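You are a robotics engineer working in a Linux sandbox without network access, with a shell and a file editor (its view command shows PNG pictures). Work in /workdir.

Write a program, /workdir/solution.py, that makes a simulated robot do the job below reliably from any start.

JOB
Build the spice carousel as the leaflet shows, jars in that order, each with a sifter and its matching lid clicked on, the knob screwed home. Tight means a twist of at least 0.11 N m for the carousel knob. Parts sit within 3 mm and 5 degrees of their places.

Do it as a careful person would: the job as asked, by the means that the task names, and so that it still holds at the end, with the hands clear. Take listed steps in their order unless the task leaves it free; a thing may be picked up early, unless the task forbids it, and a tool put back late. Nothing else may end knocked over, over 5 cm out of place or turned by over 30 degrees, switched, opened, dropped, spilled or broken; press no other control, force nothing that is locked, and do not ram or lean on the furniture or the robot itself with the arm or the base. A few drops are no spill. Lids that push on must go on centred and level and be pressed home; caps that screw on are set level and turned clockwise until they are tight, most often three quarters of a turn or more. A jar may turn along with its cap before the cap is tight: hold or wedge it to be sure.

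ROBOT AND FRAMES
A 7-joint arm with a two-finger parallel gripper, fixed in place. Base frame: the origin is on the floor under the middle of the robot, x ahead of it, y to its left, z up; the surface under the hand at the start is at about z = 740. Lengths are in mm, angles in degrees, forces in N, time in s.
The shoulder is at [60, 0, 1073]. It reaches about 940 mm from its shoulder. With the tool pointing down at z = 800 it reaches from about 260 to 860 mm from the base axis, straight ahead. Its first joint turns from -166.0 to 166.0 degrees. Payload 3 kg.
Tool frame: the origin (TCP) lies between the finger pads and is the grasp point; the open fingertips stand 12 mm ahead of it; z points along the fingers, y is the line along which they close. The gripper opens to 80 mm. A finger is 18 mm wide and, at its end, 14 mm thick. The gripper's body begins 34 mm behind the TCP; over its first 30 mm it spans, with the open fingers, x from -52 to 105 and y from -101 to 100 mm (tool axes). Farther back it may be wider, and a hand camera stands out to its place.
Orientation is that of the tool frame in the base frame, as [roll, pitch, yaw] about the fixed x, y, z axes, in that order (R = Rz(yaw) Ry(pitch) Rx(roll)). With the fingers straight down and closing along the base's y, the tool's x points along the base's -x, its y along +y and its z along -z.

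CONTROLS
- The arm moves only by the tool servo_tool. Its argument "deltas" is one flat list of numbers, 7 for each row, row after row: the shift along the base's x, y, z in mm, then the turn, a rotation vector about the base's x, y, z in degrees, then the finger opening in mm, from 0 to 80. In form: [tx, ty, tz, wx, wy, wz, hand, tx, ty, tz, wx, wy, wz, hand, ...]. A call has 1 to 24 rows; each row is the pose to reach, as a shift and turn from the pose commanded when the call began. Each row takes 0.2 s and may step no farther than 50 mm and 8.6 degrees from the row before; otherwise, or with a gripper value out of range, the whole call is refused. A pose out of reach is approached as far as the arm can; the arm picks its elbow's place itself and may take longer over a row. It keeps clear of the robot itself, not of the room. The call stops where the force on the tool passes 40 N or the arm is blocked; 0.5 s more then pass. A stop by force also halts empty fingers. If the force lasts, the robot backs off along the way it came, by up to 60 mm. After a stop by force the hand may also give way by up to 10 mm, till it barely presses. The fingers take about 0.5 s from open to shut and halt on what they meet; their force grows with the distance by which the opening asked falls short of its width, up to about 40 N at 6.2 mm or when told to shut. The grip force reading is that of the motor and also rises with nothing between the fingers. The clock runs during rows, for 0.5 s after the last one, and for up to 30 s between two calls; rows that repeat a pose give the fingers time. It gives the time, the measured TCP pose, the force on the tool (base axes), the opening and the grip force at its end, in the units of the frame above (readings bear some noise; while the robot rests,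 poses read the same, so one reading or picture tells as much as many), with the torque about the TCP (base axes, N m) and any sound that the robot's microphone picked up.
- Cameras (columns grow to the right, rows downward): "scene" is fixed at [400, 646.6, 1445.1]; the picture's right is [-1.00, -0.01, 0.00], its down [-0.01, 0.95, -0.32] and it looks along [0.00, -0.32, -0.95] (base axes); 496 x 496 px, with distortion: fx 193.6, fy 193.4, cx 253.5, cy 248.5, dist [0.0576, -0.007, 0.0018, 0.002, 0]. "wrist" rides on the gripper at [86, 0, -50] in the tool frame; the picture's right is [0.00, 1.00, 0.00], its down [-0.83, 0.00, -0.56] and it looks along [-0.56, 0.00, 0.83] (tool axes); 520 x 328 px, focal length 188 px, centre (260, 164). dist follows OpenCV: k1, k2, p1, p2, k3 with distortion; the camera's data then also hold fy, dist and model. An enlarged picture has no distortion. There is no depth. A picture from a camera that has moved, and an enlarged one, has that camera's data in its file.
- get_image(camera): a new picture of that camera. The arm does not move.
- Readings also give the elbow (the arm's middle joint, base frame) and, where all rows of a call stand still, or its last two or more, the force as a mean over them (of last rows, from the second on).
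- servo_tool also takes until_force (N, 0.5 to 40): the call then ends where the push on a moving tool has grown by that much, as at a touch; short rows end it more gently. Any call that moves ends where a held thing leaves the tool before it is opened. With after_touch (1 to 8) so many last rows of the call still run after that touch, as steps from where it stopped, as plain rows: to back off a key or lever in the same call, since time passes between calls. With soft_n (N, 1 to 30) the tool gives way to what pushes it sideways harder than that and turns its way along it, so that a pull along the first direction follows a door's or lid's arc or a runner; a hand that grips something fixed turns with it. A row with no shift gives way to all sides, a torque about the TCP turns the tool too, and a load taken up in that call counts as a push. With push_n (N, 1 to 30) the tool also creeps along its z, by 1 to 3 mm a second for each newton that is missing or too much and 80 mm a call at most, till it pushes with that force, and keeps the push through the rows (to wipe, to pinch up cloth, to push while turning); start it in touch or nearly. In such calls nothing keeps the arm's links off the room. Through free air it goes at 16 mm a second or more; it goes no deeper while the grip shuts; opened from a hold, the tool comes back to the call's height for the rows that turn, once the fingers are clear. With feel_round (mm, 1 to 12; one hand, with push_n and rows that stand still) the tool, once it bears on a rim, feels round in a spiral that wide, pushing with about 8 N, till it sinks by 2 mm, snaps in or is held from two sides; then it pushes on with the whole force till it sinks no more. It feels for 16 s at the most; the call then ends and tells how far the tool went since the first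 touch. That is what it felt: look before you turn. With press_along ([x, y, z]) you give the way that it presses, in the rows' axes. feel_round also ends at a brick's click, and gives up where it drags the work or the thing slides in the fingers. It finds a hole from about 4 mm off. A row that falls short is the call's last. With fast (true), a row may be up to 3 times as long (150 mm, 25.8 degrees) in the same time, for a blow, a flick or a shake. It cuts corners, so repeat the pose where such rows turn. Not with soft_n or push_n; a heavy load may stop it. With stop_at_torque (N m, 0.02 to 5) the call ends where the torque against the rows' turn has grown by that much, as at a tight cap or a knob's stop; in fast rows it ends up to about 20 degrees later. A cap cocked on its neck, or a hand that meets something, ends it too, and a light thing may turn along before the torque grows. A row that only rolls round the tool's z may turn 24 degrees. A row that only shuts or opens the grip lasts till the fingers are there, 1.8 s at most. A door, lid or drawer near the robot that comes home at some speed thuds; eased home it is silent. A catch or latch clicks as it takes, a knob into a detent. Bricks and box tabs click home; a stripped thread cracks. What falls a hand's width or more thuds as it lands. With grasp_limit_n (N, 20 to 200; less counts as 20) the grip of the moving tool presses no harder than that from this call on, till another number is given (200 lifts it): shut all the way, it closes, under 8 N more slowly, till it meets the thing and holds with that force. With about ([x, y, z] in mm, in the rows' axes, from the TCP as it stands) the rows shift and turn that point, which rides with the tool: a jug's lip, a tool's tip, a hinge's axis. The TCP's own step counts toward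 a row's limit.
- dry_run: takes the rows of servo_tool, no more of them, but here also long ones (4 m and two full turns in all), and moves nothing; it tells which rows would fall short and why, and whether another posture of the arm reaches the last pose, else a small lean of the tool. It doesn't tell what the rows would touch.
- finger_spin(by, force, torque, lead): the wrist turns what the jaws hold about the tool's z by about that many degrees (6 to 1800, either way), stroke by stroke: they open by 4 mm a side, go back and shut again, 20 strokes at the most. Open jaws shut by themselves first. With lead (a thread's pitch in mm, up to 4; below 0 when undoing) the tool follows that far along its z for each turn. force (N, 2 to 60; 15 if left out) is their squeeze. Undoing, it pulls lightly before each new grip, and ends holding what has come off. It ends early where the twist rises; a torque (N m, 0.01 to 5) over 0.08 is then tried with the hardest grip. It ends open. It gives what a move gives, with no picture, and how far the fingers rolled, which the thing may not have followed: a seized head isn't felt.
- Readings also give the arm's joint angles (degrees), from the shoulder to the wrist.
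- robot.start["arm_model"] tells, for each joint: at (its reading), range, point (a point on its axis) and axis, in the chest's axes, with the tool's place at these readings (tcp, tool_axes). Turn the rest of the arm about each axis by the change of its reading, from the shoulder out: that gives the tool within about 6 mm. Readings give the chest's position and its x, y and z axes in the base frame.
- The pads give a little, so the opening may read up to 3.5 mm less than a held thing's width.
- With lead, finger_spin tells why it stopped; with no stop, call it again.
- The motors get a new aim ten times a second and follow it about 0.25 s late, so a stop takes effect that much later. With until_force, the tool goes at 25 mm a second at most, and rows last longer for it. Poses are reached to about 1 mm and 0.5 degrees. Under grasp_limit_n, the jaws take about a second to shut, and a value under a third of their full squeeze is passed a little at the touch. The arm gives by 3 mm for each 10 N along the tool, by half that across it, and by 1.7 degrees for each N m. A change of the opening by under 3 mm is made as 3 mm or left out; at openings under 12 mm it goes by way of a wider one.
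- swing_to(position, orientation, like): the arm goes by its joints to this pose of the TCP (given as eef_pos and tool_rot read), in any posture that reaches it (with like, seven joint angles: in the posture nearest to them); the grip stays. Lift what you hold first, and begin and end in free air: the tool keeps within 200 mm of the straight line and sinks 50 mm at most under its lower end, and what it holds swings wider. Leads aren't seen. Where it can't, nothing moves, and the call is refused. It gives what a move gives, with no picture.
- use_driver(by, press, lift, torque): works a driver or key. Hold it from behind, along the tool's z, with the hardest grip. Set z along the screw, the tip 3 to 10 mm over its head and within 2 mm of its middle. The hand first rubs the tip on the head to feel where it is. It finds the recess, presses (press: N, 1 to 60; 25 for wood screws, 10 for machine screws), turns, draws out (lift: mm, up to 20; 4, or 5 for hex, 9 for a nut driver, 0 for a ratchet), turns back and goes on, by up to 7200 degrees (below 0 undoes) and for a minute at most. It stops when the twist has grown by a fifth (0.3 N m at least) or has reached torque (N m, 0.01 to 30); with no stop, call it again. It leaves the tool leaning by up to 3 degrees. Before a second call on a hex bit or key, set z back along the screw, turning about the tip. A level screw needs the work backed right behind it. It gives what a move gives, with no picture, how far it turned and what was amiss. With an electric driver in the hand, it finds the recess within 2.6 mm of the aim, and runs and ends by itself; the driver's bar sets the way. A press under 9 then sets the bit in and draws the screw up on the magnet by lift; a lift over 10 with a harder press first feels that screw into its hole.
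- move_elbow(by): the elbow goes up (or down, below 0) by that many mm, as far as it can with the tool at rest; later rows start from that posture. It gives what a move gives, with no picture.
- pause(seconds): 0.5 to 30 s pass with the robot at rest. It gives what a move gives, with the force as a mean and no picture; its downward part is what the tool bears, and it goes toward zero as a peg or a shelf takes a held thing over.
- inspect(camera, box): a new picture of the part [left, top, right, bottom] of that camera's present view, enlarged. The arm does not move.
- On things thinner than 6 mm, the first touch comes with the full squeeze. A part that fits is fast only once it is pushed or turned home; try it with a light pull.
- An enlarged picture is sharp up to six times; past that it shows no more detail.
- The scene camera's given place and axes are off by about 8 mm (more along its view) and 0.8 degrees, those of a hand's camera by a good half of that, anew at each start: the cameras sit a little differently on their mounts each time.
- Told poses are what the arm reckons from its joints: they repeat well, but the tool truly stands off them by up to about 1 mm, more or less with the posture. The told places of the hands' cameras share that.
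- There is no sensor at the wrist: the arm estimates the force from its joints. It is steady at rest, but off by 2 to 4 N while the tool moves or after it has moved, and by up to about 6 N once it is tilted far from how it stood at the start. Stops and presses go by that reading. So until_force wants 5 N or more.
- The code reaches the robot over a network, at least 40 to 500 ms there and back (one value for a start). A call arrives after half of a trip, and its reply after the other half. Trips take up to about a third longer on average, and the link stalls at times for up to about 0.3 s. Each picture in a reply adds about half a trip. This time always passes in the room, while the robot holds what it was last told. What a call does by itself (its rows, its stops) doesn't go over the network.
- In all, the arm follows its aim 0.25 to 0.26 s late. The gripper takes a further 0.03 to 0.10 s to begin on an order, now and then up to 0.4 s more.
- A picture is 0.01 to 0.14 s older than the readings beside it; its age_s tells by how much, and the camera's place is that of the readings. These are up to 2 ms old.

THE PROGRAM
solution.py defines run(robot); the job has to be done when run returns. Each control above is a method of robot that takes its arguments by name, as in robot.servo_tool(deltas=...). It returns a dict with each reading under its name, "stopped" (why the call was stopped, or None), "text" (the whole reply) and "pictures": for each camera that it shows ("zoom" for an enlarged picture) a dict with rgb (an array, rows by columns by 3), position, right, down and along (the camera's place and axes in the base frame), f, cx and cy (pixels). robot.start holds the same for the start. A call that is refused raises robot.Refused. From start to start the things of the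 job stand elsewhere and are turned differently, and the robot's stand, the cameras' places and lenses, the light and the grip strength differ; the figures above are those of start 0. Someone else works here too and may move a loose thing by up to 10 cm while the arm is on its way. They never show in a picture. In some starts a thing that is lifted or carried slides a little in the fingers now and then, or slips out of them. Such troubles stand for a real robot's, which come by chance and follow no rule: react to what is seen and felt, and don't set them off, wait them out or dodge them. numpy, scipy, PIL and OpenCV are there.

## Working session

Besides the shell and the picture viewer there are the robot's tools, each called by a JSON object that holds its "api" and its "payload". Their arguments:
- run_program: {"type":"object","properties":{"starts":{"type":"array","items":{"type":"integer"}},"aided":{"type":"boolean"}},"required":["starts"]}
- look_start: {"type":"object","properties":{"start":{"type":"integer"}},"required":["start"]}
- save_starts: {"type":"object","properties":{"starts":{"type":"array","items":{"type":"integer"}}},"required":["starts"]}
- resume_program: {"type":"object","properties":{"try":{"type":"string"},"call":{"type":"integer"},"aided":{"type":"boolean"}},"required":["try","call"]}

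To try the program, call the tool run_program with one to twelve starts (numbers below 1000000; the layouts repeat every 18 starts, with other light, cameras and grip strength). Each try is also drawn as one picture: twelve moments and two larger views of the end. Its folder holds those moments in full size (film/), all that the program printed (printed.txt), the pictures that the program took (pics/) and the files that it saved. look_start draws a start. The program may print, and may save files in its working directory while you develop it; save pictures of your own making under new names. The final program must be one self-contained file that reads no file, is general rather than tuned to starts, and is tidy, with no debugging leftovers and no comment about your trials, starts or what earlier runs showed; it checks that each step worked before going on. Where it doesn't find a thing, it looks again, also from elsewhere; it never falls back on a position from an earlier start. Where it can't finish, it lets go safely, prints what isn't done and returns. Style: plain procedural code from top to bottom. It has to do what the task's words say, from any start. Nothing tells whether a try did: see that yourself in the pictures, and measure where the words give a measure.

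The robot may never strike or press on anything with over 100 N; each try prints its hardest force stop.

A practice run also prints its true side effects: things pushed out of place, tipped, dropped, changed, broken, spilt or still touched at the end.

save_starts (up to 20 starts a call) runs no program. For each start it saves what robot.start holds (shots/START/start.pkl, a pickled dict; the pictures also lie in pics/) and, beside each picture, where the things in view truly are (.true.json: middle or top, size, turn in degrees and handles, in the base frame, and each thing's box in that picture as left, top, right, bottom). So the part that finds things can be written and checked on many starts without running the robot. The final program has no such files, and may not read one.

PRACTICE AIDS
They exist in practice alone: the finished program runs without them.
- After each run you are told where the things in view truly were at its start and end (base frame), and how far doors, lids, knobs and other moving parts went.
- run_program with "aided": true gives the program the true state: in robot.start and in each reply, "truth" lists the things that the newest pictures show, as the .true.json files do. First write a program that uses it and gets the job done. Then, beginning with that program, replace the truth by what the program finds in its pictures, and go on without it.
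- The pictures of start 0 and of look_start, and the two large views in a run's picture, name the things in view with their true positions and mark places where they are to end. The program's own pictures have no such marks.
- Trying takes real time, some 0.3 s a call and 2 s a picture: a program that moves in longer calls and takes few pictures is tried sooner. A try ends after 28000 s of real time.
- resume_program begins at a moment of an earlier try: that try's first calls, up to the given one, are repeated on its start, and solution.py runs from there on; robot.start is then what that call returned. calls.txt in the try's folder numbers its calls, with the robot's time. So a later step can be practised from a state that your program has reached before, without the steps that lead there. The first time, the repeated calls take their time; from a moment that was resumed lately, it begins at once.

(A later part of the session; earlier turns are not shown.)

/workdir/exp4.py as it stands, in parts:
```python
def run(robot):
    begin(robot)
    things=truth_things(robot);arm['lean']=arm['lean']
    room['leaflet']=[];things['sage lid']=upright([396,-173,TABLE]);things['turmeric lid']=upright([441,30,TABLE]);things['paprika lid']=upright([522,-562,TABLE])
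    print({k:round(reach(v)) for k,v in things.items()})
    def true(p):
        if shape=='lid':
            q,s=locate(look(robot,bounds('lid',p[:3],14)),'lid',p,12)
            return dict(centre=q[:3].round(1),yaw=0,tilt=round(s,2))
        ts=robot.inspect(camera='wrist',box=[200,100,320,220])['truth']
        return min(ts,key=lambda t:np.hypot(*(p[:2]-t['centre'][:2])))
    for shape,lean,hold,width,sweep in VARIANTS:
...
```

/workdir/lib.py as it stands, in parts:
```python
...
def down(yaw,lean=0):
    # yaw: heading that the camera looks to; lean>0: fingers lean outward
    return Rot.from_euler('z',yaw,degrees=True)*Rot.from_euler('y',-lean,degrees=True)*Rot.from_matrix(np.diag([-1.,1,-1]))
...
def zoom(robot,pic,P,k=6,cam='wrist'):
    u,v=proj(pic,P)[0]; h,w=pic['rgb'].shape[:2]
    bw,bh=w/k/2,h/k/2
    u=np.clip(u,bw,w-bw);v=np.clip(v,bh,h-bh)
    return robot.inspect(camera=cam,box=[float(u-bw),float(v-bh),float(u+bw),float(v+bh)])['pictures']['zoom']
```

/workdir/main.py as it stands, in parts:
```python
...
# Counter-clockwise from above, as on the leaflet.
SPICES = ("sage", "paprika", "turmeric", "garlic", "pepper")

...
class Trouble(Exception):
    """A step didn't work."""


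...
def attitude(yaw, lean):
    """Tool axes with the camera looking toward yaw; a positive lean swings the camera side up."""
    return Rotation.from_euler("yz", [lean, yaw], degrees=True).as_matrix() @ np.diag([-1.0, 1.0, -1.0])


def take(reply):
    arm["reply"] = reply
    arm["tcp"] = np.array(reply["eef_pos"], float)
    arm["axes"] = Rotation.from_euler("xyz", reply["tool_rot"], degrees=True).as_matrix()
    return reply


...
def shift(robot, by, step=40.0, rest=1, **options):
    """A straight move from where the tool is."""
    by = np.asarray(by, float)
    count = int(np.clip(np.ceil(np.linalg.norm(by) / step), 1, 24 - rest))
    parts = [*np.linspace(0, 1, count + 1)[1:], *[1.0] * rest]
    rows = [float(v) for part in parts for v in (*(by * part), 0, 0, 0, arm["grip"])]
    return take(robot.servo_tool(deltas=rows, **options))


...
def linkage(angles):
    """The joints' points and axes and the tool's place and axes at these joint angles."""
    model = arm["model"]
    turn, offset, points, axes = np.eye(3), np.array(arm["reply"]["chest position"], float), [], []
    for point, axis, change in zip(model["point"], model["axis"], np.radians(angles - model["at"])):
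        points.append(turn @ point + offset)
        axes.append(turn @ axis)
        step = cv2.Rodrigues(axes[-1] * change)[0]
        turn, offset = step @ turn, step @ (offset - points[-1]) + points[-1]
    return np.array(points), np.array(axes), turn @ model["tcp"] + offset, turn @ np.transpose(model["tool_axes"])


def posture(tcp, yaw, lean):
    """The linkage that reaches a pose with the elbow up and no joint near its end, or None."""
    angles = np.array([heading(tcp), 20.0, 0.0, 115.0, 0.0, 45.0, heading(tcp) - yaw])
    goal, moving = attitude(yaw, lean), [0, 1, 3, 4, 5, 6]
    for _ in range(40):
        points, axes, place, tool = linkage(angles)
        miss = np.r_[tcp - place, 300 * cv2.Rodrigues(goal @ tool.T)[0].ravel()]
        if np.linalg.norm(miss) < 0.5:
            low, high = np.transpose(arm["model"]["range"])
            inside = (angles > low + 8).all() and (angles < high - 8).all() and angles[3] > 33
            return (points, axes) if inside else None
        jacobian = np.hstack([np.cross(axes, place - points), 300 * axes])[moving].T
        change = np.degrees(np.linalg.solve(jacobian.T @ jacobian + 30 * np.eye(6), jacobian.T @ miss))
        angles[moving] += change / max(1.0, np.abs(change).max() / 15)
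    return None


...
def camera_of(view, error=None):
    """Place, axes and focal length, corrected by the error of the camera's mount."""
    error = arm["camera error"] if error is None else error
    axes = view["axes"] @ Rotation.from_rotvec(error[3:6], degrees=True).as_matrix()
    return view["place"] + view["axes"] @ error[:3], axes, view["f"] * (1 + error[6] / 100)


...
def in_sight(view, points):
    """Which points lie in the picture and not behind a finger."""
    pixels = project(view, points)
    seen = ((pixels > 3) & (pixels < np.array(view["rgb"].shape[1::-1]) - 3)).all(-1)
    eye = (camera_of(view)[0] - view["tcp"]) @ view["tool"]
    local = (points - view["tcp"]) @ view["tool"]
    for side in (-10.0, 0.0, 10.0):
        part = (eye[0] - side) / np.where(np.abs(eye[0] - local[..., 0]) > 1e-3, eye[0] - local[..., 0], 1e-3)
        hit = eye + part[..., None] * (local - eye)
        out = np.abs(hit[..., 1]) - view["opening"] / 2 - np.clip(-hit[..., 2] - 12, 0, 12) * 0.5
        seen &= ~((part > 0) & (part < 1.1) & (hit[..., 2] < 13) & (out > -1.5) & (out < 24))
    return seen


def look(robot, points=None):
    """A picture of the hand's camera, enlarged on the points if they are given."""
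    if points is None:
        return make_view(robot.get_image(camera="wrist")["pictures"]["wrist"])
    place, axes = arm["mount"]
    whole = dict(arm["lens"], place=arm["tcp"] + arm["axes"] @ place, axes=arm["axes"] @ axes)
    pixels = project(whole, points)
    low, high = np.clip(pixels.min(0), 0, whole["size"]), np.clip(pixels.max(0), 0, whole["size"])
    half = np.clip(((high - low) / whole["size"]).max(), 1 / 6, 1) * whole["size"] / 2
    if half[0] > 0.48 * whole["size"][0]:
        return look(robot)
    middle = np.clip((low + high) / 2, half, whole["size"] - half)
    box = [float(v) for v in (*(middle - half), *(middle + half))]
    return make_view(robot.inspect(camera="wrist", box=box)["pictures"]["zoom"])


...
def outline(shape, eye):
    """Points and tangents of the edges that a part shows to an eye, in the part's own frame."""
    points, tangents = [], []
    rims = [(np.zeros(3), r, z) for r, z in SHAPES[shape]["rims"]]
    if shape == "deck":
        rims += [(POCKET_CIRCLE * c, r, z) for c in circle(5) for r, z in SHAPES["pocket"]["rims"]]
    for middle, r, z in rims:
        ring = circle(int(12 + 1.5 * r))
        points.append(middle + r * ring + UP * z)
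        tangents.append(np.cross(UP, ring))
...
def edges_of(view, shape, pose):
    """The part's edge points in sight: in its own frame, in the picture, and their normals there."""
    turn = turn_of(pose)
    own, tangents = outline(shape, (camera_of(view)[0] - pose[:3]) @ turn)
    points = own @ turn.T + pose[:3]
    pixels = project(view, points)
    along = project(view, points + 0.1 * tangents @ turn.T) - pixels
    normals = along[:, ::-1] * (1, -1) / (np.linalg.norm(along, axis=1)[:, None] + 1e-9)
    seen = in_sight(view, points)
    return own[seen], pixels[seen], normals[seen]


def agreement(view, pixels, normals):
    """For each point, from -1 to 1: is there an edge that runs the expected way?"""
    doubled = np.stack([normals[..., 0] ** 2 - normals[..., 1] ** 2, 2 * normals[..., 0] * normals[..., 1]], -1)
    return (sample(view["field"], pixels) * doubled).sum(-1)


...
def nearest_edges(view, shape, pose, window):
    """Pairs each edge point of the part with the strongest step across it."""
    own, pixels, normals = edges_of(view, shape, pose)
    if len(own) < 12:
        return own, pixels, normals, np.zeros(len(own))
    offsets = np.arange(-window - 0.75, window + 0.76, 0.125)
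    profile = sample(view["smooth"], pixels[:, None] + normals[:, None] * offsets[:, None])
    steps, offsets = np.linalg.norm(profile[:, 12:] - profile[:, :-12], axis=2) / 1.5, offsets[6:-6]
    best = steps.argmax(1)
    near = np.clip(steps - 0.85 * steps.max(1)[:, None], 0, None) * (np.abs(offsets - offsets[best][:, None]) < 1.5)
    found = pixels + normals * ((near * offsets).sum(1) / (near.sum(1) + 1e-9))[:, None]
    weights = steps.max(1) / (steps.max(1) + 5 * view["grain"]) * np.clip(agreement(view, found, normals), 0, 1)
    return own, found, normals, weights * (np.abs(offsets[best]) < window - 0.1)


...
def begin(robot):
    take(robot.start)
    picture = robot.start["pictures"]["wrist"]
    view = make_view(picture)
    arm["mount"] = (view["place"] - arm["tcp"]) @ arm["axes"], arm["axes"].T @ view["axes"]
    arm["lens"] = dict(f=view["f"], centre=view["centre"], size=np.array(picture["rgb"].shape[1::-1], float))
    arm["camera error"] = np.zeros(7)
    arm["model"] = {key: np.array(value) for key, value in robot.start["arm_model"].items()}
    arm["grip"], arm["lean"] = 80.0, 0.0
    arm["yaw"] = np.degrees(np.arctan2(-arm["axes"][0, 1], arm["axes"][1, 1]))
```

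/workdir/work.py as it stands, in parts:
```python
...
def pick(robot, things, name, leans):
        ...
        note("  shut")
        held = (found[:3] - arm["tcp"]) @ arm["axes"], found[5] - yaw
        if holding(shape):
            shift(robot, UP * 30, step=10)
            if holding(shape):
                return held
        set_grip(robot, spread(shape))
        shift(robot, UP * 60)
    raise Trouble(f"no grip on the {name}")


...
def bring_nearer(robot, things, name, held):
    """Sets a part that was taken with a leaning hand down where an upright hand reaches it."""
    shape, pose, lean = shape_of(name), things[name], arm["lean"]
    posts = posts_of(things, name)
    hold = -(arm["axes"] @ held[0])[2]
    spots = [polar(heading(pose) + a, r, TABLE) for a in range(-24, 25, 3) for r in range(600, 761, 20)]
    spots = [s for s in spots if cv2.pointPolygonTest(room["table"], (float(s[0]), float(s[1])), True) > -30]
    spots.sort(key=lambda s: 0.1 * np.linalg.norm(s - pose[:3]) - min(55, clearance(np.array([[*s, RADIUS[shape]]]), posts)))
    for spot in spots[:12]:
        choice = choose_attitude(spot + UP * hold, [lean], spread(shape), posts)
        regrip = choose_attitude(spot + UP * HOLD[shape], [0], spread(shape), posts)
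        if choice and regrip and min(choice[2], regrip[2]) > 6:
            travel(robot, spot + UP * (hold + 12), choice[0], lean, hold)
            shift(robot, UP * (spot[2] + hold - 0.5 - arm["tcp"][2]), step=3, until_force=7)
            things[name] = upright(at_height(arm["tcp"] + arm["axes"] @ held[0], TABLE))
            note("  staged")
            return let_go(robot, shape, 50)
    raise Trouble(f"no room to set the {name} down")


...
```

```bash
cd /workdir && cat > core.py <<'EOF'
"""Builds the spice carousel: glide ring, deck, jars, sifters, lids, column, collar and knob."""
import cv2
import numpy as np
from scipy.optimize import least_squares
from scipy.spatial.transform import Rotation

TABLE = 740.0
SHOULDER = np.array([60.0, 0.0, 1073.0])
UP = np.array([0.0, 0.0, 1.0])
CLEAR = TABLE + 200
FINGERTIP = 12.0

# The leaflet's steps. Seen from above, the spices follow each other counter-clockwise.
SPICES = ("sage", "paprika", "turmeric", "garlic", "pepper")
STEPS = ["ring", "deck", *(f"{spice} {shape}" for shape in ("jar", "sifter", "lid") for spice in SPICES),
         "column", "collar", "knob"]
LEAFLET_WIDTH, LEAFLET_LENGTH, LEAFLET_SLOPE = 420.0, 330.0, 60.0

# Every part is round: (radius, height above its foot) in mm. "rims" are circles that show from
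# above, "hulls" are convex profiles, top to bottom, whose outline shows.
SHAPES = {
    "base": dict(rims=[], hulls=[[(82.5, 18), (85, 15.5), (85, 4)], [(3, 181.5), (4, 180), (4, 18)]]),
    "rod": dict(rims=[(3, 181.5)], hulls=[[(3, 181.5), (4, 180), (4, 166)]]),
    "ring": dict(rims=[(5.3, 10), (26, 10)], hulls=[[(26, 10), (26, 0)]]),
    "plate": dict(rims=[(4.2, 42), (14, 42)], hulls=[[(89, 8), (89, 2.5)]]),
    "pocket": dict(rims=[(23.5, 20.1), (26.3, 20.1)], hulls=[]),
    "jar": dict(rims=[(19.2, 60), (18.3, 78.2), (15.4, 77.5), (21.9, 68), (18.5, 68.3)],
                hulls=[[(22, 67), (22, 0)], [(19.2, 60), (19.2, 4)]]),
    "sifter": dict(rims=[(1.6, 15), (18.3, 14.5)], hulls=[[(18, 15), (18.5, 14.2), (18.5, 6.5)]]),
    "lid": dict(rims=[(22.2, 22)], hulls=[[(22.3, 22), (22.3, 0)]]),
    "column": dict(rims=[(5.3, 88), (13.9, 88)], hulls=[[(13.9, 88), (13.9, 0)]]),
    "collar": dict(rims=[(5.3, 9), (18, 9)], hulls=[[(18, 9), (18, 0)]]),
    "knob": dict(rims=[], hulls=[[(10, 34), (16, 30.7), (19, 26), (19, 14), (18.4, 12)]]),
}
POCKET_CIRCLE = 58.0
RADIUS = dict(base=85, rod=4, pocket=26.3, ring=26, deck=89, jar=22, sifter=18.5, lid=22.3, column=14, collar=18, knob=19)
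HEIGHT = dict(base=181.5, rod=181.5, pocket=20, ring=10, deck=42, jar=78, sifter=15, lid=22, column=88, collar=9, knob=34)

# The circle (radius, height) by which a shape is first noticed from above.
MARK = dict(base=(84, 17), deck=(89, 7), ring=(26, 9), jar=(19.2, 59), sifter=(18.5, 14), lid=(22.3, 21),
            column=(14, 87), collar=(18, 8), knob=(19, 25))
# A part's top beside the table, as log ratios: brightness, red to green, green to blue, and its
# middle to the rest of it. Brass may be of any brightness.
TINT = {
    "ring": (-0.55, -0.05, -0.1, -0.8), "sifter": (0.5, -0.1, -0.1, -0.1), "column": (-0.3, 0.15, 0.05, -0.8),
    "collar": (np.nan, 0.1, 0.45, -0.8), "knob": (-0.3, 0.15, 0.05, -0.1),
    "sage jar": (-0.25, -0.3, 0.35, 0), "paprika jar": (-0.4, 0.8, 0.1, 0), "turmeric jar": (0, 0.2, 0.95, 0),
    "garlic jar": (0.45, 0, 0.05, 0), "pepper jar": (-0.6, 0, -0.05, 0),
    "sage lid": (-0.25, -0.5, 0.35, 0), "paprika lid": (-0.25, 0.9, 0, 0), "turmeric lid": (0.1, 0.05, 1.15, 0),
    "garlic lid": (0.65, -0.05, -0.05, 0), "pepper lid": (-0.5, -0.05, -0.1, 0),
}
GOOD_MATCH = 0.35

# The width between the pads, the grasp point's height above the foot, and the hand's lean. A
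# leaning hand doesn't wedge thin walls in its pads, and lets the rod pass between palm and camera.
WIDTH = dict(ring=52, deck=28, jar=44, sifter=37, lid=44.6, column=28, collar=36, knob=38)
HOLD = dict(ring=13, deck=36, jar=58, sifter=18, lid=17, column=82, collar=13, knob=22)
LEAN = dict(ring=38, deck=38, jar=25, sifter=25, lid=25, column=25, collar=25, knob=0)
LOWEST_ON_ROD = TABLE + 93.5

# The height of each part's foot in the carousel, and what the part goes onto if not the rod.
SEAT = dict(rod=0, ring=18, deck=28, pocket=28, jar=36, sifter=107.5, lid=104, column=70, collar=158, knob=167.5)
ONTO = dict(jar="pocket", sifter="jar", lid="sifter")
THREAD_LENGTH, THREAD_PITCH, KNOB_TORQUE = 8.0, 1.25, 0.2

arm = {}
room = {}
things = {}


class Trouble(Exception):
    """A step didn't work."""


def shape_of(name):
    return name.split()[-1]


def heading(point):
    return np.degrees(np.arctan2(point[1] - SHOULDER[1], point[0] - SHOULDER[0]))


def reach(point):
    return apart(point, SHOULDER)


def apart(one, other):
    return np.hypot(one[0] - other[0], one[1] - other[1])


def level(angle):
    return np.array([np.cos(np.radians(angle)), np.sin(np.radians(angle)), 0.0])


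def at_height(point, z):
    return np.array([point[0], point[1], z], float)


def polar(angle, radius, z):
    return at_height(SHOULDER + radius * level(angle), z)


def circle(count):
    return np.array([level(angle) for angle in np.arange(count) * 360 / count])


def attitude(yaw, lean):
    """Tool axes with the camera looking toward yaw; a positive lean swings the camera side up."""
    return Rotation.from_euler("yz", [lean, yaw], degrees=True).as_matrix() @ np.diag([-1.0, 1.0, -1.0])


# ---------------------------------------------------------------- choosing a posture

def linkage(angles):
    """The joints' points and axes and the tool's place and axes at these joint angles."""
    model = arm["model"]
    turn, offset, points, axes = np.eye(3), np.array(arm["reply"]["chest position"], float), [], []
    for point, axis, change in zip(model["point"], model["axis"], np.radians(angles - model["at"])):
        points.append(turn @ point + offset)
        axes.append(turn @ axis)
        step = cv2.Rodrigues(axes[-1] * change)[0]
        turn, offset = step @ turn, step @ (offset - points[-1]) + points[-1]
    return np.array(points), np.array(axes), turn @ model["tcp"] + offset, turn @ np.transpose(model["tool_axes"])


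def posture(tcp, yaw, lean):
    """The linkage that reaches a pose with the elbow up and no joint near its end, or None."""
    angles = np.array([heading(tcp), 20.0, 0.0, 115.0, 0.0, 45.0, heading(tcp) - yaw])
    goal, moving = attitude(yaw, lean), [0, 1, 3, 4, 5, 6]
    low, high = np.transpose(arm["model"]["range"])
    for _ in range(40):
        points, axes, place, tool = linkage(angles)
        miss = np.r_[tcp - place, 300 * cv2.Rodrigues(goal @ tool.T)[0].ravel()]
        if np.linalg.norm(miss) < 0.5:
            inside = (angles > low + 8).all() and (angles < high - 8).all() and angles[3] > 33
            return (points, axes) if inside else None
        jacobian = np.hstack([np.cross(axes, place - points), 300 * axes])[moving].T
        change = np.degrees(np.linalg.solve(jacobian.T @ jacobian + 30 * np.eye(6), jacobian.T @ miss))
        angles[moving] += change / max(1.0, np.abs(change).max() / 15)
    return None


def block(xs, ys, zs, radius=0.0):
    return np.array([(x, y, z, radius) for x in xs for y in ys for z in zs], float)


def hand_balls(tcp, yaw, lean, opening):
    """The fingers, palm, camera and wrist as balls (x, y, z, radius)."""
    gap = opening / 2
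    balls = np.vstack([
        block((-9, 0, 9), (-gap - 14, -gap, gap, gap + 14), (-8, 10)),
        block((-10, 0, 10), (-gap - 26, gap + 26), (-28,)),
        block((-21, 0, 21), np.linspace(-102, 102, 13), (-35,)),
        block((-31, 31), np.linspace(-104, 104, 13), (-90,)),
        block((-52, -40, -28), (-17, 0, 17), (-50, -97)),
        block((35, 50, 65, 80), (0,), (-84,), 10),
        block((80, 95, 108), (-15, 0, 15), (-50,)),
        block((121,), (-15, 15), (-82,)),
        block((0,), (0,), (-150, -205), 50),
        block((0,), (-65, 65), (-150,), 35)])
    balls[:, :3] = balls[:, :3] @ attitude(yaw, lean).T + tcp
    return balls


def forearm_balls(points, axes):
    line = np.linspace(points[4], points[3], 10)
    centres = np.vstack([line[:5] + side * axes[5] for side in (-75, 0, 75)] + [line[5:]])
    return np.column_stack([centres, np.full(len(centres), 57.0)])


def posts_of(without=None):
    """All that stands about, as upright posts (x, y, radius, top)."""
    posts = list(room["leaflet"])
    for name, pose in things.items():
        shape = shape_of(name)
        tiers = dict(base=[(85, 18), (4, 181.5)], deck=[(89, 20), (14, 42)]).get(shape, [(RADIUS[shape], HEIGHT[shape])])
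        if name != without:
            posts += [(pose[0], pose[1], radius, pose[2] + z) for radius, z in tiers]
    return np.reshape(posts, (-1, 4))


def clearance(balls, posts):
    """The least gap between balls and posts."""
    aside = np.linalg.norm(balls[:, None, :2] - posts[:, :2], axis=2) - posts[:, 2]
    above = balls[:, 2:3] - posts[:, 3]
    gaps = np.hypot(np.maximum(aside, 0), np.maximum(above, 0)) + np.minimum(np.maximum(aside, above), 0)
    return float((gaps - balls[:, 3:]).min(initial=np.inf))


def choose_yaw(tcp, lean, opening, posts, enough=18.0):
    """The yaw at tcp that keeps the hand and forearm clear, and the gap that it leaves."""
    options = []
    for yaw in heading(tcp) + np.arange(-105, 196, 7.5):
        gap = min(clearance(hand_balls(tcp, yaw, lean, opening), posts), enough)
        options.append((gap - 0.005 * abs(yaw - arm["yaw"]), gap, yaw))
    best = -np.inf, -np.inf, None
    for worth, gap, yaw in sorted(options, reverse=True):
        if worth <= best[0]:
            break
        links = posture(tcp, yaw, lean)
        if links and posture(at_height(tcp, max(CLEAR + 70, tcp[2])), yaw, lean):
            loss = max(0.0, gap - clearance(forearm_balls(*links), posts))
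            if worth - loss > best[0]:
                best = worth - loss, gap - loss, yaw
    return best[2], best[1]


# ---------------------------------------------------------------- moving

def take(reply):
    """Keeps the readings of a reply."""
    axes = Rotation.from_euler("xyz", reply["tool_rot"], degrees=True).as_matrix()
    tcp = np.array(reply["eef_pos"], float)
    turn = (np.degrees(np.arctan2(-axes[0, 1], axes[1, 1])) - heading(tcp) + 135) % 360 - 135
    yaw = heading(tcp) + turn
    arm.update(reply=reply, tcp=tcp, axes=axes, yaw=yaw, lean=-np.degrees(np.arcsin(axes[:, 2] @ level(yaw))))
    arm["snapped"] = arm["snapped"] or "snap" in reply["text"]
    return reply


def between(start, goal):
    """Poses (tcp, yaw, lean) from start to goal, swinging round the shoulder."""
    a, b = (np.array([heading(p), reach(p), p[2], yaw, lean]) for p, yaw, lean in (start, goal))
    change = np.abs(b - a)
    length = np.linalg.norm([np.radians(change[0]) * max(a[1], b[1]), change[1], change[2]])
    count = int(np.ceil(max(length / 42, np.hypot(change[3], change[4]) / 7.8)))
    return [(polar(*c[:3]), c[3], c[4]) for c in np.linspace(a, b, count + 1)[1:]]


def follow(robot, *goals):
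    """Moves through free air along poses."""
    poses, last = [], (arm["tcp"], arm["yaw"], arm["lean"])
    for goal in goals:
        poses += between(last, goal)
        last = goal
    poses.append(last)
    for first in range(0, len(poses), 22):
        chunk, rows = poses[first:first + 22], []
        for tcp, yaw, lean in chunk:
            turn = Rotation.from_matrix(attitude(yaw, lean) @ arm["axes"].T).as_rotvec(degrees=True)
            rows += [*(tcp - arm["tcp"]), *turn, arm["grip"]]
        reply = take(robot.servo_tool(deltas=[float(v) for v in rows]))
        if reply["stopped"] or np.linalg.norm(arm["tcp"] - chunk[-1][0]) > 12:
            raise Trouble(f"the move ended early ({reply['stopped'] or 'out of reach'})")


def travel(robot, tcp, yaw, lean):
    """Goes up, across above everything on the table and clear of the leaflet, and down."""
    z = CLEAR + max(15, -foot_offset()[2] if arm["load"] else 0)
    first = at_height(arm["tcp"], max(z, arm["tcp"][2])), arm["yaw"], arm["lean"]
    last = at_height(tcp, max(z, tcp[2])), yaw, lean
    inward = []
    if not all(posture(*pose) and clearance(hand_balls(*pose, 80), room["leaflet"]) > 40 for pose in between(first, last)):
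        inward = [(polar(heading(p), np.clip(reach(p), 480, 640), p[2]), *turn) for p, *turn in (first, last)]
    follow(robot, first, *inward, last)
    if abs(arm["reply"]["joint angles"][2]) > 25:
        take(robot.move_elbow(by=150))
    if np.linalg.norm(tcp - arm["tcp"]) > 2:
        follow(robot, (tcp, yaw, lean))


def shift(robot, by, step=40.0, rest=1, **options):
    """A straight move from where the tool is."""
    count = int(np.clip(np.ceil(np.linalg.norm(by) / step), 1, 24 - rest))
    parts = [*np.linspace(0, 1, count + 1)[1:], *[1.0] * rest]
    rows = [float(v) for part in parts for v in (*(by * part), 0, 0, 0, arm["grip"])]
    return take(robot.servo_tool(deltas=rows, **options))


def touch_down(robot, z, step=2.0, force=7):
    """Lowers the tool to height z or until it bears on something. Gives how far it stays above z."""
    shift(robot, UP * (z - arm["tcp"][2]), step, until_force=force)
    return arm["tcp"][2] - z


def rise(robot):
    shift(robot, UP * max(CLEAR + 15 - arm["tcp"][2], 40), step=30)


def set_grip(robot, opening):
    arm["grip"] = float(opening)
    shift(robot, np.zeros(3), rest=2)


# ---------------------------------------------------------------- seeing

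def make_view(picture):
    """A picture with its edges: for each pixel the doubled angle of the edge, as long as the edge is distinct."""
    smooth = cv2.GaussianBlur(np.sqrt(picture["rgb"].astype(np.float32)), (0, 0), 0.9)
    gx, gy = (cv2.Sobel(smooth, cv2.CV_32F, *order, scale=0.125) for order in ((1, 0), (0, 1)))
    xx, yy, xy = (gx * gx).sum(2), (gy * gy).sum(2), (gx * gy).sum(2)
    noise = max(float(np.percentile(xx + yy, 30)), 2e-4)
    axes = Rotation.from_matrix(np.column_stack([picture[key] for key in ("right", "down", "along")])).as_matrix()
    return dict(rgb=picture["rgb"], smooth=smooth, grain=np.sqrt(noise),
                field=np.dstack([xx - yy, 2 * xy]) / (xx + yy + 12 * noise)[..., None],
                place=np.array(picture["position"], float), axes=axes, f=picture["f"],
                centre=np.array([picture["cx"], picture["cy"]]), size=np.array(picture["rgb"].shape[1::-1]),
                tcp=arm["tcp"], tool=arm["axes"], opening=arm["reply"]["opening"])


def camera_of(view, error=None):
    """Place, axes and focal length, corrected by the error of the camera's mount."""
    error = arm["camera error"] if error is None else error
    axes = view["axes"] @ Rotation.from_rotvec(error[3:6], degrees=True).as_matrix()
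    return view["place"] + view["axes"] @ error[:3], axes, view["f"] * (1 + error[6] / 100)


def project(view, points, error=None):
    place, axes, f = camera_of(view, error)
    local = (points - place) @ axes
    return view["centre"] + f * local[..., :2] / np.maximum(local[..., 2:], 1.0)


def sample(image, pixels):
    grid = (pixels - 0.5).astype(np.float32)
    rows = grid.reshape(-1, grid.shape[-2], 2)
    values = cv2.remap(image, rows, None, cv2.INTER_LINEAR, borderMode=cv2.BORDER_REPLICATE)
    return values.reshape(*grid.shape[:-1], -1)


def in_frame(view, pixels):
    return ((pixels > 3) & (pixels < view["size"] - 3)).all(-1)


def in_sight(view, points):
    """Which points lie in the picture and not behind a finger."""
    seen = in_frame(view, project(view, points))
    eye = (camera_of(view)[0] - view["tcp"]) @ view["tool"]
    rays = (points - view["tcp"]) @ view["tool"] - eye
    for side in (-10.0, 0.0, 10.0):
        part = (side - eye[0]) / np.where(np.abs(rays[..., 0]) > 1e-3, rays[..., 0], 1e-3)
        hit = eye + part[..., None] * rays
        out = np.abs(hit[..., 1]) - view["opening"] / 2 - np.clip(-hit[..., 2] - 12, 0, 12) * 0.5
        seen &= ~((part > 0) & (part < 1.1) & (hit[..., 2] < 13) & (out > -1.5) & (out < 24))
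    return seen


def enlarge(robot, box):
    return make_view(robot.inspect(camera="wrist", box=[float(v) for v in box])["pictures"]["zoom"])


def look(robot, shape, pose, margin):
    """A picture of the hand's camera, enlarged on a part and a margin round it."""
    ring = circle(12) * (RADIUS[shape] + margin)
    points = pose[:3] + np.vstack([ring + UP * 160 * (shape == "rod"), ring + UP * (HEIGHT[shape] + 3)])
    lens, size = arm["lens"], arm["lens"]["size"]
    pixels = project(dict(lens, place=arm["tcp"] + arm["axes"] @ lens["place"], axes=arm["axes"] @ lens["axes"]), points)
    low, high = np.clip(pixels.min(0), 0, size), np.clip(pixels.max(0), 0, size)
    half = np.clip(((high - low) / size).max(), 1 / 6, 1) * size / 2
    if half[0] > 0.48 * size[0]:
        return make_view(robot.get_image(camera="wrist")["pictures"]["wrist"])
    middle = np.clip((low + high) / 2, half, size - half)
    return enlarge(robot, [*(middle - half), *(middle + half)])


def outline(shape, eye):
    """Points and tangents of the edges that a part shows to an eye, in the part's own frame."""
    if shape == "deck":
        middles = [("plate", np.zeros(3))] + [("pocket", middle) for middle in POCKET_CIRCLE * circle(5)]
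        pieces = [(middle, *outline(piece, eye - middle)) for piece, middle in middles]
        return np.vstack([middle + points for middle, points, _ in pieces]), np.vstack([piece[2] for piece in pieces])
    points, tangents = [], []
    for r, z in SHAPES[shape]["rims"]:
        ring = circle(int(12 + 1.5 * r))
        points.append(r * ring + UP * z)
        tangents.append(np.cross(UP, ring))
    for hull in SHAPES[shape]["hulls"]:
        steps = np.diff(hull, axis=0)
        normals = np.vstack([(0, 1), np.column_stack([-steps[:, 1], steps[:, 0]]), (0, -1)])
        for k, (r, z) in enumerate(hull):
            ring = circle(int(20 + 1.5 * r))
            ray = eye - r * ring - UP * z
            above, below = ((ray * (n[0] * ring + n[1] * UP)).sum(1) > 0 for n in normals[k:k + 2])
            points.append((r * ring + UP * z)[above != below])
            tangents.append(np.cross(UP, ring)[above != below])
        for (r, z), (dr, dz), n in zip(hull, steps, normals[1:]):
            cosine = (n[0] * r - n[1] * (eye[2] - z)) / (n[0] * np.hypot(*eye[:2]) + 1e-9)
            if abs(cosine) < 1:
                slant = np.hypot(*eye[:2]) / np.linalg.norm(eye - UP * z)
                count = int(np.clip(np.hypot(dr, dz) * slant / 2, 1, 16))
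                parts = (np.arange(count)[:, None] + 0.5) / count
                for sign in (-1, 1):
                    out = level(np.degrees(np.arctan2(eye[1], eye[0]) + sign * np.arccos(cosine)))
                    points.append((r + parts * dr) * out + (z + parts * dz) * UP)
                    tangents.append(np.tile(dr * out + dz * UP, (count, 1)) / np.hypot(dr, dz))
    return np.vstack(points), np.vstack(tangents)


def upright(foot, spin=0.0):
    """A pose is the foot's x, y, z, the tilt about x and y, and the spin about the part's own axis."""
    return np.array([*foot, 0.0, 0.0, spin])


def turn_of(pose):
    return (Rotation.from_rotvec([pose[3], pose[4], 0], degrees=True)
            * Rotation.from_euler("z", pose[5], degrees=True)).as_matrix()


def normals_of(view, points, tangents):
    along = project(view, points + 0.1 * tangents) - project(view, points)
    return along[:, ::-1] * (1, -1) / (np.linalg.norm(along, axis=1)[:, None] + 1e-9)


def edges_of(view, shape, pose):
    """The part's edge points in sight: in its own frame, in the picture, and their normals there."""
    turn = turn_of(pose)
    own, tangents = outline(shape, (camera_of(view)[0] - pose[:3]) @ turn)
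    points = own @ turn.T + pose[:3]
    seen = in_sight(view, points)
    return own[seen], project(view, points)[seen], normals_of(view, points, tangents @ turn.T)[seen]


def agreement(view, pixels, normals):
    """For each point, from -1 to 1: is there an edge that runs the expected way?"""
    doubled = np.stack([normals[..., 0] ** 2 - normals[..., 1] ** 2, 2 * normals[..., 0] * normals[..., 1]], -1)
    return (sample(view["field"], pixels) * doubled).sum(-1) * in_frame(view, pixels)


def match(view, shape, pose):
    _, pixels, normals = edges_of(view, shape, pose)
    return float(agreement(view, pixels, normals).mean()) if len(pixels) > 12 else 0.0


def scan(view, shape, pose, span, step, directions=np.eye(3)[:2]):
    """The best score among poses shifted on a grid, and that pose."""
    own, _, normals = edges_of(view, shape, pose)
    if len(own) < 12:
        return 0.0, pose
    ticks = np.arange(-np.ceil(span / step), np.ceil(span / step) + 1) * step
    shifts = np.stack(np.meshgrid(ticks, ticks), -1).reshape(-1, 2) @ directions
    scores = agreement(view, project(view, own @ turn_of(pose).T + pose[:3] + shifts[:, None]), normals).mean(1)
    return float(scores.max()), pose + np.r_[shifts[scores.argmax()], 0, 0, 0]


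def best_of(results):
    return max(results, key=lambda result: result[0])


def nearest_edges(view, shape, pose, window):
    """Pairs each edge point of the part with the strongest step across it."""
    own, pixels, normals = edges_of(view, shape, pose)
    if len(own) < 12:
        return own, pixels, normals, np.zeros(len(own))
    offsets = np.arange(-window - 0.75, window + 0.76, 0.125)
    profile = sample(view["smooth"], pixels[:, None] + normals[:, None] * offsets[:, None])
    steps, offsets = np.linalg.norm(profile[:, 12:] - profile[:, :-12], axis=2) / 1.5, offsets[6:-6]
    strongest, peak = steps.max(1), offsets[steps.argmax(1)]
    near = np.clip(steps - 0.85 * strongest[:, None], 0, None) * (np.abs(offsets - peak[:, None]) < 1.5)
    found = pixels + normals * ((near * offsets).sum(1) / (near.sum(1) + 1e-9))[:, None]
    weights = strongest / (strongest + 5 * view["grain"]) * np.clip(agreement(view, found, normals), 0, 1)
    return own, found, normals, weights * (np.abs(peak) < window - 0.1)


def misses(view, pose, pairs, error=None):
    own, found, normals, weights = pairs
    return weights * ((project(view, own @ turn_of(pose).T + pose[:3], error) - found) * normals).sum(1)


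def refine(view, shape, pose, slack, windows=(3, 2, 1.5)):
    """Fits the pose to the edges; slack says how far each of its numbers may be off. Gives score and pose."""
    ways = np.diag(np.array(slack, float))[np.array(slack) > 0]
    change = np.zeros(len(ways))
    for window in windows:
        pairs = nearest_edges(view, shape, pose + change @ ways, window)
        change = least_squares(lambda c: np.r_[c, misses(view, pose + c @ ways, pairs)],
                               change, loss="soft_l1", f_scale=0.3, max_nfev=15).x
    return match(view, shape, pose + change @ ways), pose + change @ ways


def locate(view, shape, pose, span):
    """Finds an upright part whose height is known, within span of a guess. Gives score and pose."""
    pixel = np.linalg.norm(pose[:3] + UP * HEIGHT[shape] - view["place"]) / view["f"]
    step = max(1.5 * pixel, span / 45)
    pose = scan(view, "plate" if shape == "deck" else shape, pose, span, step)[1]
    spins = np.arange(-36, 36, 1.5) if shape == "deck" else [0]
    pose = best_of(scan(view, shape, pose + upright(np.zeros(3), spin), 2 * step, 0.7 * pixel) for spin in spins)[1]
    return refine(view, shape, pose, [20, 20, 0, 0, 0, 10 * (shape == "deck")])


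def likeness(view, name, pose):
    """From 0 to 1: are the colours at this pose those of the part?"""
    shape = shape_of(name)
    tint = TINT.get(name, TINT.get(shape))
    if tint is None:
        return 1.0
    radius, height = MARK[shape]
    rings = np.array([circle(24) * 0.66 * radius + UP * height, circle(24) * 2.5 + UP * height, circle(24) * (radius + 22)])
    top, middle, table = np.log(np.median(sample(view["rgb"], project(view, pose[:3] + rings)), axis=1) + 4.0)
    red, green, blue = top - table
    seen = np.array([(red + green + blue) / 3, red - green, green - blue, max((middle - top).mean(), -0.8)])
    return 1 / (1 + np.nansum(((seen - tint) / (0.55, 0.35, 0.55, 0.55)) ** 4))


# ---------------------------------------------------------------- finding the parts

def overlook(robot, angle):
    """A view straight down on the table in this direction, with the fingers out of the picture."""
    arm["grip"] = 80.0
    travel(robot, polar(angle, 630, TABLE + 400) - attitude(angle + 90, 34) @ arm["lens"]["place"], angle + 90, 34)
    return enlarge(robot, np.tile(arm["lens"]["size"], 2) * (0.177, 0.03, 0.823, 0.676))


def circle_scores(view, shape):
    """How well the shape's mark fits round each pixel of a view straight down."""
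    radius, height = MARK[shape]
    size = radius * view["f"] / (view["place"][2] - TABLE - height)
    span = np.arange(-int(size) - 3, int(size) + 4)
    offsets = span[None, :] + 1j * span[:, None] + 1e-9
    band = np.exp(-0.5 * (np.abs(offsets) - size) ** 2)
    kernel = band * (offsets / np.abs(offsets)) ** 2 / band.sum()
    return sum(cv2.filter2D(view["field"][..., k], -1, part, borderType=cv2.BORDER_CONSTANT)
               for k, part in enumerate((kernel.real, kernel.imag)))


def is_free(pose, shape):
    return clearance(np.array([[*pose[:3], RADIUS[shape]]]), posts_of()) > -8


def candidates(views, shape):
    """Free places on the table where the views agree on the shape's mark, the best first."""
    eyes = np.array([view["place"][:2] for view in views])
    xs, ys = (np.arange(low - 380, high + 380, 2.0) for low, high in zip(eyes.min(0), eyes.max(0)))
    grid = np.stack([*np.meshgrid(xs, ys), np.full((len(ys), len(xs)), TABLE + MARK[shape][1])], -1)
    total, seen = 0.0, 0.4
    for view in views:
        pixels = project(view, grid)
        inside = in_frame(view, pixels)
        total, seen = total + inside * sample(circle_scores(view, shape), pixels)[..., 0], seen + inside
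    scores = total / seen * (np.abs(np.linalg.norm(grid[..., :2] - SHOULDER[:2], axis=2) - 610) < 340)
    peaks = (scores == cv2.dilate(scores, np.ones((15, 15)))) & (scores > 0.15)
    poses = [upright(at_height(point, TABLE)) for point in grid[peaks][np.argsort(-scores[peaks])]]
    return [pose for pose in poses if is_free(pose, shape)]


def search(views, names):
    """Adds those of the parts to the known things that the views show; the best matches choose first."""
    options = []
    for shape in sorted({shape_of(name) for name in names}):
        for guess in candidates(views, shape)[:4 if RADIUS[shape] > 50 else 45]:
            body = guess[:3] + np.vstack([circle(8) * RADIUS[shape] + UP * z for z in (0, MARK[shape][1])])
            whole = [view for view in views if in_frame(view, project(view, body)).mean() > 0.8]
            fits = [(*locate(view, shape, guess, 7), view) for view in sorted(whole, key=lambda v: apart(v["place"], guess))[:2]]
            for name in names:
                if fits and shape_of(name) == shape:
                    scores = [score * likeness(view, name, pose) for score, pose, view in fits]
                    options.append(((max(scores) + np.mean(scores)) / 2, name, fits[np.argmax(scores)][1]))
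    for score, name, pose in sorted(options, key=lambda option: -option[0]):
        if score > GOOD_MATCH and name not in things and is_free(pose, shape_of(name)):
            things[name] = pose


def find(robot, names, views, angles):
    """Looks for the parts in these views, and then in new ones toward these angles until it has them all."""
    angles = [angle for angle in angles if abs(angle) < 150]
    while True:
        search(views, [name for name in names if name not in things])
        missing = [name for name in names if name not in things]
        if not missing:
            return
        if not angles:
            raise Trouble(f"not found: {', '.join(missing)}")
        views += [overlook(robot, angle) for angle in angles[:2]]
        angles = angles[2:]


def find_again(robot, name):
    """Looks for a part that isn't where it was, ever farther from there."""
    last = things.pop(name)
    turns = [sign * turn for turn in range(18, 109, 15) for sign in (-1, 1)]
    try:
        find(robot, [name], [overlook(robot, heading(last) + turn) for turn in (-6, 6)], heading(last) + np.array(turns))
    finally:
        things.setdefault(name, last)


def on_leaflet(facing, across, up):
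    """From the middle of the leaflet's lower edge to places across it and up its slope."""
    slope = level(facing) * np.cos(np.radians(LEAFLET_SLOPE)) + UP * np.sin(np.radians(LEAFLET_SLOPE))
    return np.multiply.outer(across, level(facing + 90)) + np.multiply.outer(up, slope)


def find_leaflet(robot):
    """Fits the frame lines of the leaflet that stands behind the base. Gives posts that fill its room."""
    half = LEAFLET_WIDTH / 2
    lines = [(across, up, 1, 0) for up in (0, 96, 183) for across in np.linspace(-half, half, 24)]
    for across, low, high in ((-half, 0, 270), (half, 0, 270), (-102, 8, 183), (51, 8, 96), (0, 96, 183), (102, 96, 183)):
        lines += [(across, up, 0, 1) for up in np.arange(low + 4, high, 10)]
    lines = np.transpose(lines)
    for turn in (0, -18, 18):
        angle = heading(things["base"]) + turn
        travel(robot, polar(angle, 540, TABLE + 280), angle, 0)
        view = make_view(robot.get_image(camera="wrist")["pictures"]["wrist"])
        shifts = np.stack(np.meshgrid(np.arange(730, 980, 3), np.arange(-200, 201, 4)), -1).reshape(-1, 2)
        feet = at_height(SHOULDER, TABLE) + shifts @ [level(angle), level(angle + 90)]
        fits = []
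        for facing in angle + np.arange(-36, 36.1, 1.5):
            points = on_leaflet(facing, *lines[:2])
            normals = normals_of(view, points + feet.mean(0), on_leaflet(facing, *lines[2:]))
            scores = agreement(view, project(view, points + feet[:, None]), normals).mean(1)
            fits.append((scores.max(), feet[scores.argmax()], facing))
        score, foot, facing = best_of(fits)
        if score > 0.27:
            across, up = np.meshgrid(np.linspace(-half, half, 22), np.linspace(12, LEAFLET_LENGTH, 12))
            points = foot + on_leaflet(facing, across.ravel(), up.ravel())
            return np.column_stack([points[:, :2], np.full(len(points), 13.0), points[:, 2] + 12])
    raise Trouble("not found: leaflet")


def view_deck_all_round(robot):
    """Views of the deck from several sides and heights, each with the deck's pose in it."""
    deck, views = things["deck"], []
    for turn, lean, height in ((0, 15, 390), (-80, 0, 310), (80, 25, 290), (170, 35, 320), (170, 10, 390)):
        yaw = heading(deck) + turn
        for lean in (lean, lean - 10, lean - 20):
            eye = at_height(deck, TABLE + height) - level(yaw) * height * np.tan(np.radians(30 - lean))
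            tcp = eye - attitude(yaw, lean) @ arm["lens"]["place"]
            tcp = polar(heading(tcp), np.clip(reach(tcp), 360, 700), max(tcp[2], CLEAR + 15))
            if posture(tcp, yaw, lean) and -110 < yaw - heading(tcp) < 200:
                travel(robot, tcp, yaw, lean)
                view = look(robot, "deck", deck, 25)
                views.append((view, locate(view, "deck", deck, 22)[1]))
                break
    return views


def calibrate(robot):
    """Measures the error of the camera's mount: it is the one with which all views of the deck agree."""
    for _ in range(3):
        views, poses = zip(*view_deck_all_round(robot))
        fit = np.r_[np.zeros(7), np.mean(poses, axis=0)[[0, 1, 5]]]
        for window in (2, 2.5, 1.5):
            pairs = [nearest_edges(view, "deck", pose, window) for view, pose in zip(views, poses)]
            fit = least_squares(
                lambda x: np.concatenate([x[:7] / (4, 4, 4, 0.5, 0.5, 0.5, 0.5)] + [
                    misses(view, upright([*x[7:9], TABLE], x[9]), pair, x[:7]) for view, pair in zip(views, pairs)]),
                fit, loss="soft_l1", f_scale=0.3).x
            arm["camera error"] = fit[:7]
            poses = [upright([*fit[7:9], TABLE], fit[9])] * len(views)
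        if min(match(view, "deck", poses[0]) for view in views) > GOOD_MATCH:
            things["deck"] = poses[0]
            return
        arm["camera error"] = np.zeros(7)
        find_again(robot, "deck")
    raise Trouble("the views of the deck don't agree")


def survey(robot):
    """Finds the base, the leaflet and all parts, round the place that the scene camera looks at."""
    scene = robot.start["pictures"]["scene"]
    place, along = np.array(scene["position"]), np.array(scene["along"])
    aim = heading(place + along * (TABLE - place[2]) / along[2])
    side = -1 if heading(arm["tcp"]) > aim else 1
    views = [overlook(robot, aim + side * turn) for turn in range(-75, 76, 15)]
    further = aim + np.array([90, 105, -90, -105, *np.arange(-82.5, 83, 15)]) * side
    find(robot, ["base", "deck"], views, further)
    room["leaflet"] = find_leaflet(robot)
    calibrate(robot)
    find(robot, STEPS, views, further)
    room["table"] = cv2.convexHull(np.float32([pose[:2] for pose in things.values()]))


# ---------------------------------------------------------------- picking up and setting down

def hold_height(shape, lean):
    tips = FINGERTIP * np.cos(np.radians(lean)) + 9 * np.sin(np.radians(lean))
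    return max(HOLD[shape], tips + (7 if shape == "sifter" else 2))


def spread(shape):
    return WIDTH[shape] + (10 if shape == "deck" else 14)


def holding(shape):
    return abs(arm["reply"]["opening"] - (WIDTH[shape] - 1.7)) < 3.5


def foot_offset():
    """From the tool's point to the foot of the part in the hand."""
    return arm["axes"] @ arm["load"]["foot"]


def plan_grip(name, foot):
    """The (yaw, lean) for gripping a part at foot. The hand leans more where it has to reach far."""
    shape, options = shape_of(name), []
    for lean in [LEAN[shape]] + [lean for lean in (25, 32, 38, 44, 50) if lean > LEAN[shape]]:
        yaw, gap = choose_yaw(foot + UP * hold_height(shape, lean), lean, spread(shape), posts_of(name))
        options.append((gap, yaw, lean))
        if gap > 5:
            break
    gap, yaw, lean = best_of(options)
    if gap < 0:
        raise Trouble(f"the hand can't get at the {name}")
    return yaw, lean


def pick(robot, name):
    """Finds a part, also where it has been moved, grips it and lifts it."""
    shape = shape_of(name)
    for _ in range(6):
        known = things[name]
        yaw, lean = plan_grip(name, known[:3])
        hold = hold_height(shape, lean)
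        arm["grip"] = 80.0
        travel(robot, known[:3] + UP * (hold + (150 if shape == "deck" else 85)), yaw, lean)
        view = look(robot, shape, known, 22)
        score, seen = locate(view, shape, known, 20)
        if score < GOOD_MATCH:
            find_again(robot, name)
            continue
        things[name] = seen
        if apart(seen, known) > 8:
            continue

        arm["grip"] = spread(shape)
        follow(robot, (seen[:3] + UP * max(hold + 12, HEIGHT[shape] + 22), yaw, lean))
        score, close = locate(look(robot, shape, seen, 8), shape, seen, 6)
        if score > GOOD_MATCH and apart(close, seen) < 2.5:
            shift(robot, close[:3] + UP * hold - arm["tcp"], step=4, until_force=9)
            if arm["tcp"][2] < close[2] + hold + 2:
                set_grip(robot, 0)
                load = dict(foot=(close[:3] - arm["tcp"]) @ arm["axes"], spin=close[5] - yaw, lean=lean)
                if holding(shape):
                    shift(robot, UP * 20, step=10)
                if holding(shape):
                    arm["load"] = load
                    return
                set_grip(robot, spread(shape))
        rise(robot)
    raise Trouble(f"no grip on the {name}")


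def let_go(robot, shape):
    set_grip(robot, WIDTH[shape] + 9)
    if arm["reply"]["opening"] < WIDTH[shape] + 4:
        raise Trouble("the fingers don't open")
    arm["load"] = None
    rise(robot)


def set_down(robot, name, spot):
    shape, lean, hold = shape_of(name), arm["load"]["lean"], -foot_offset()[2]
    yaw, gap = choose_yaw(spot + UP * hold, lean, spread(shape), posts_of(name))
    if gap < 0:
        raise Trouble(f"no room to set the {name} down")
    travel(robot, spot + UP * (hold + 20), yaw, lean)
    touch_down(robot, spot[2] + hold - 1)
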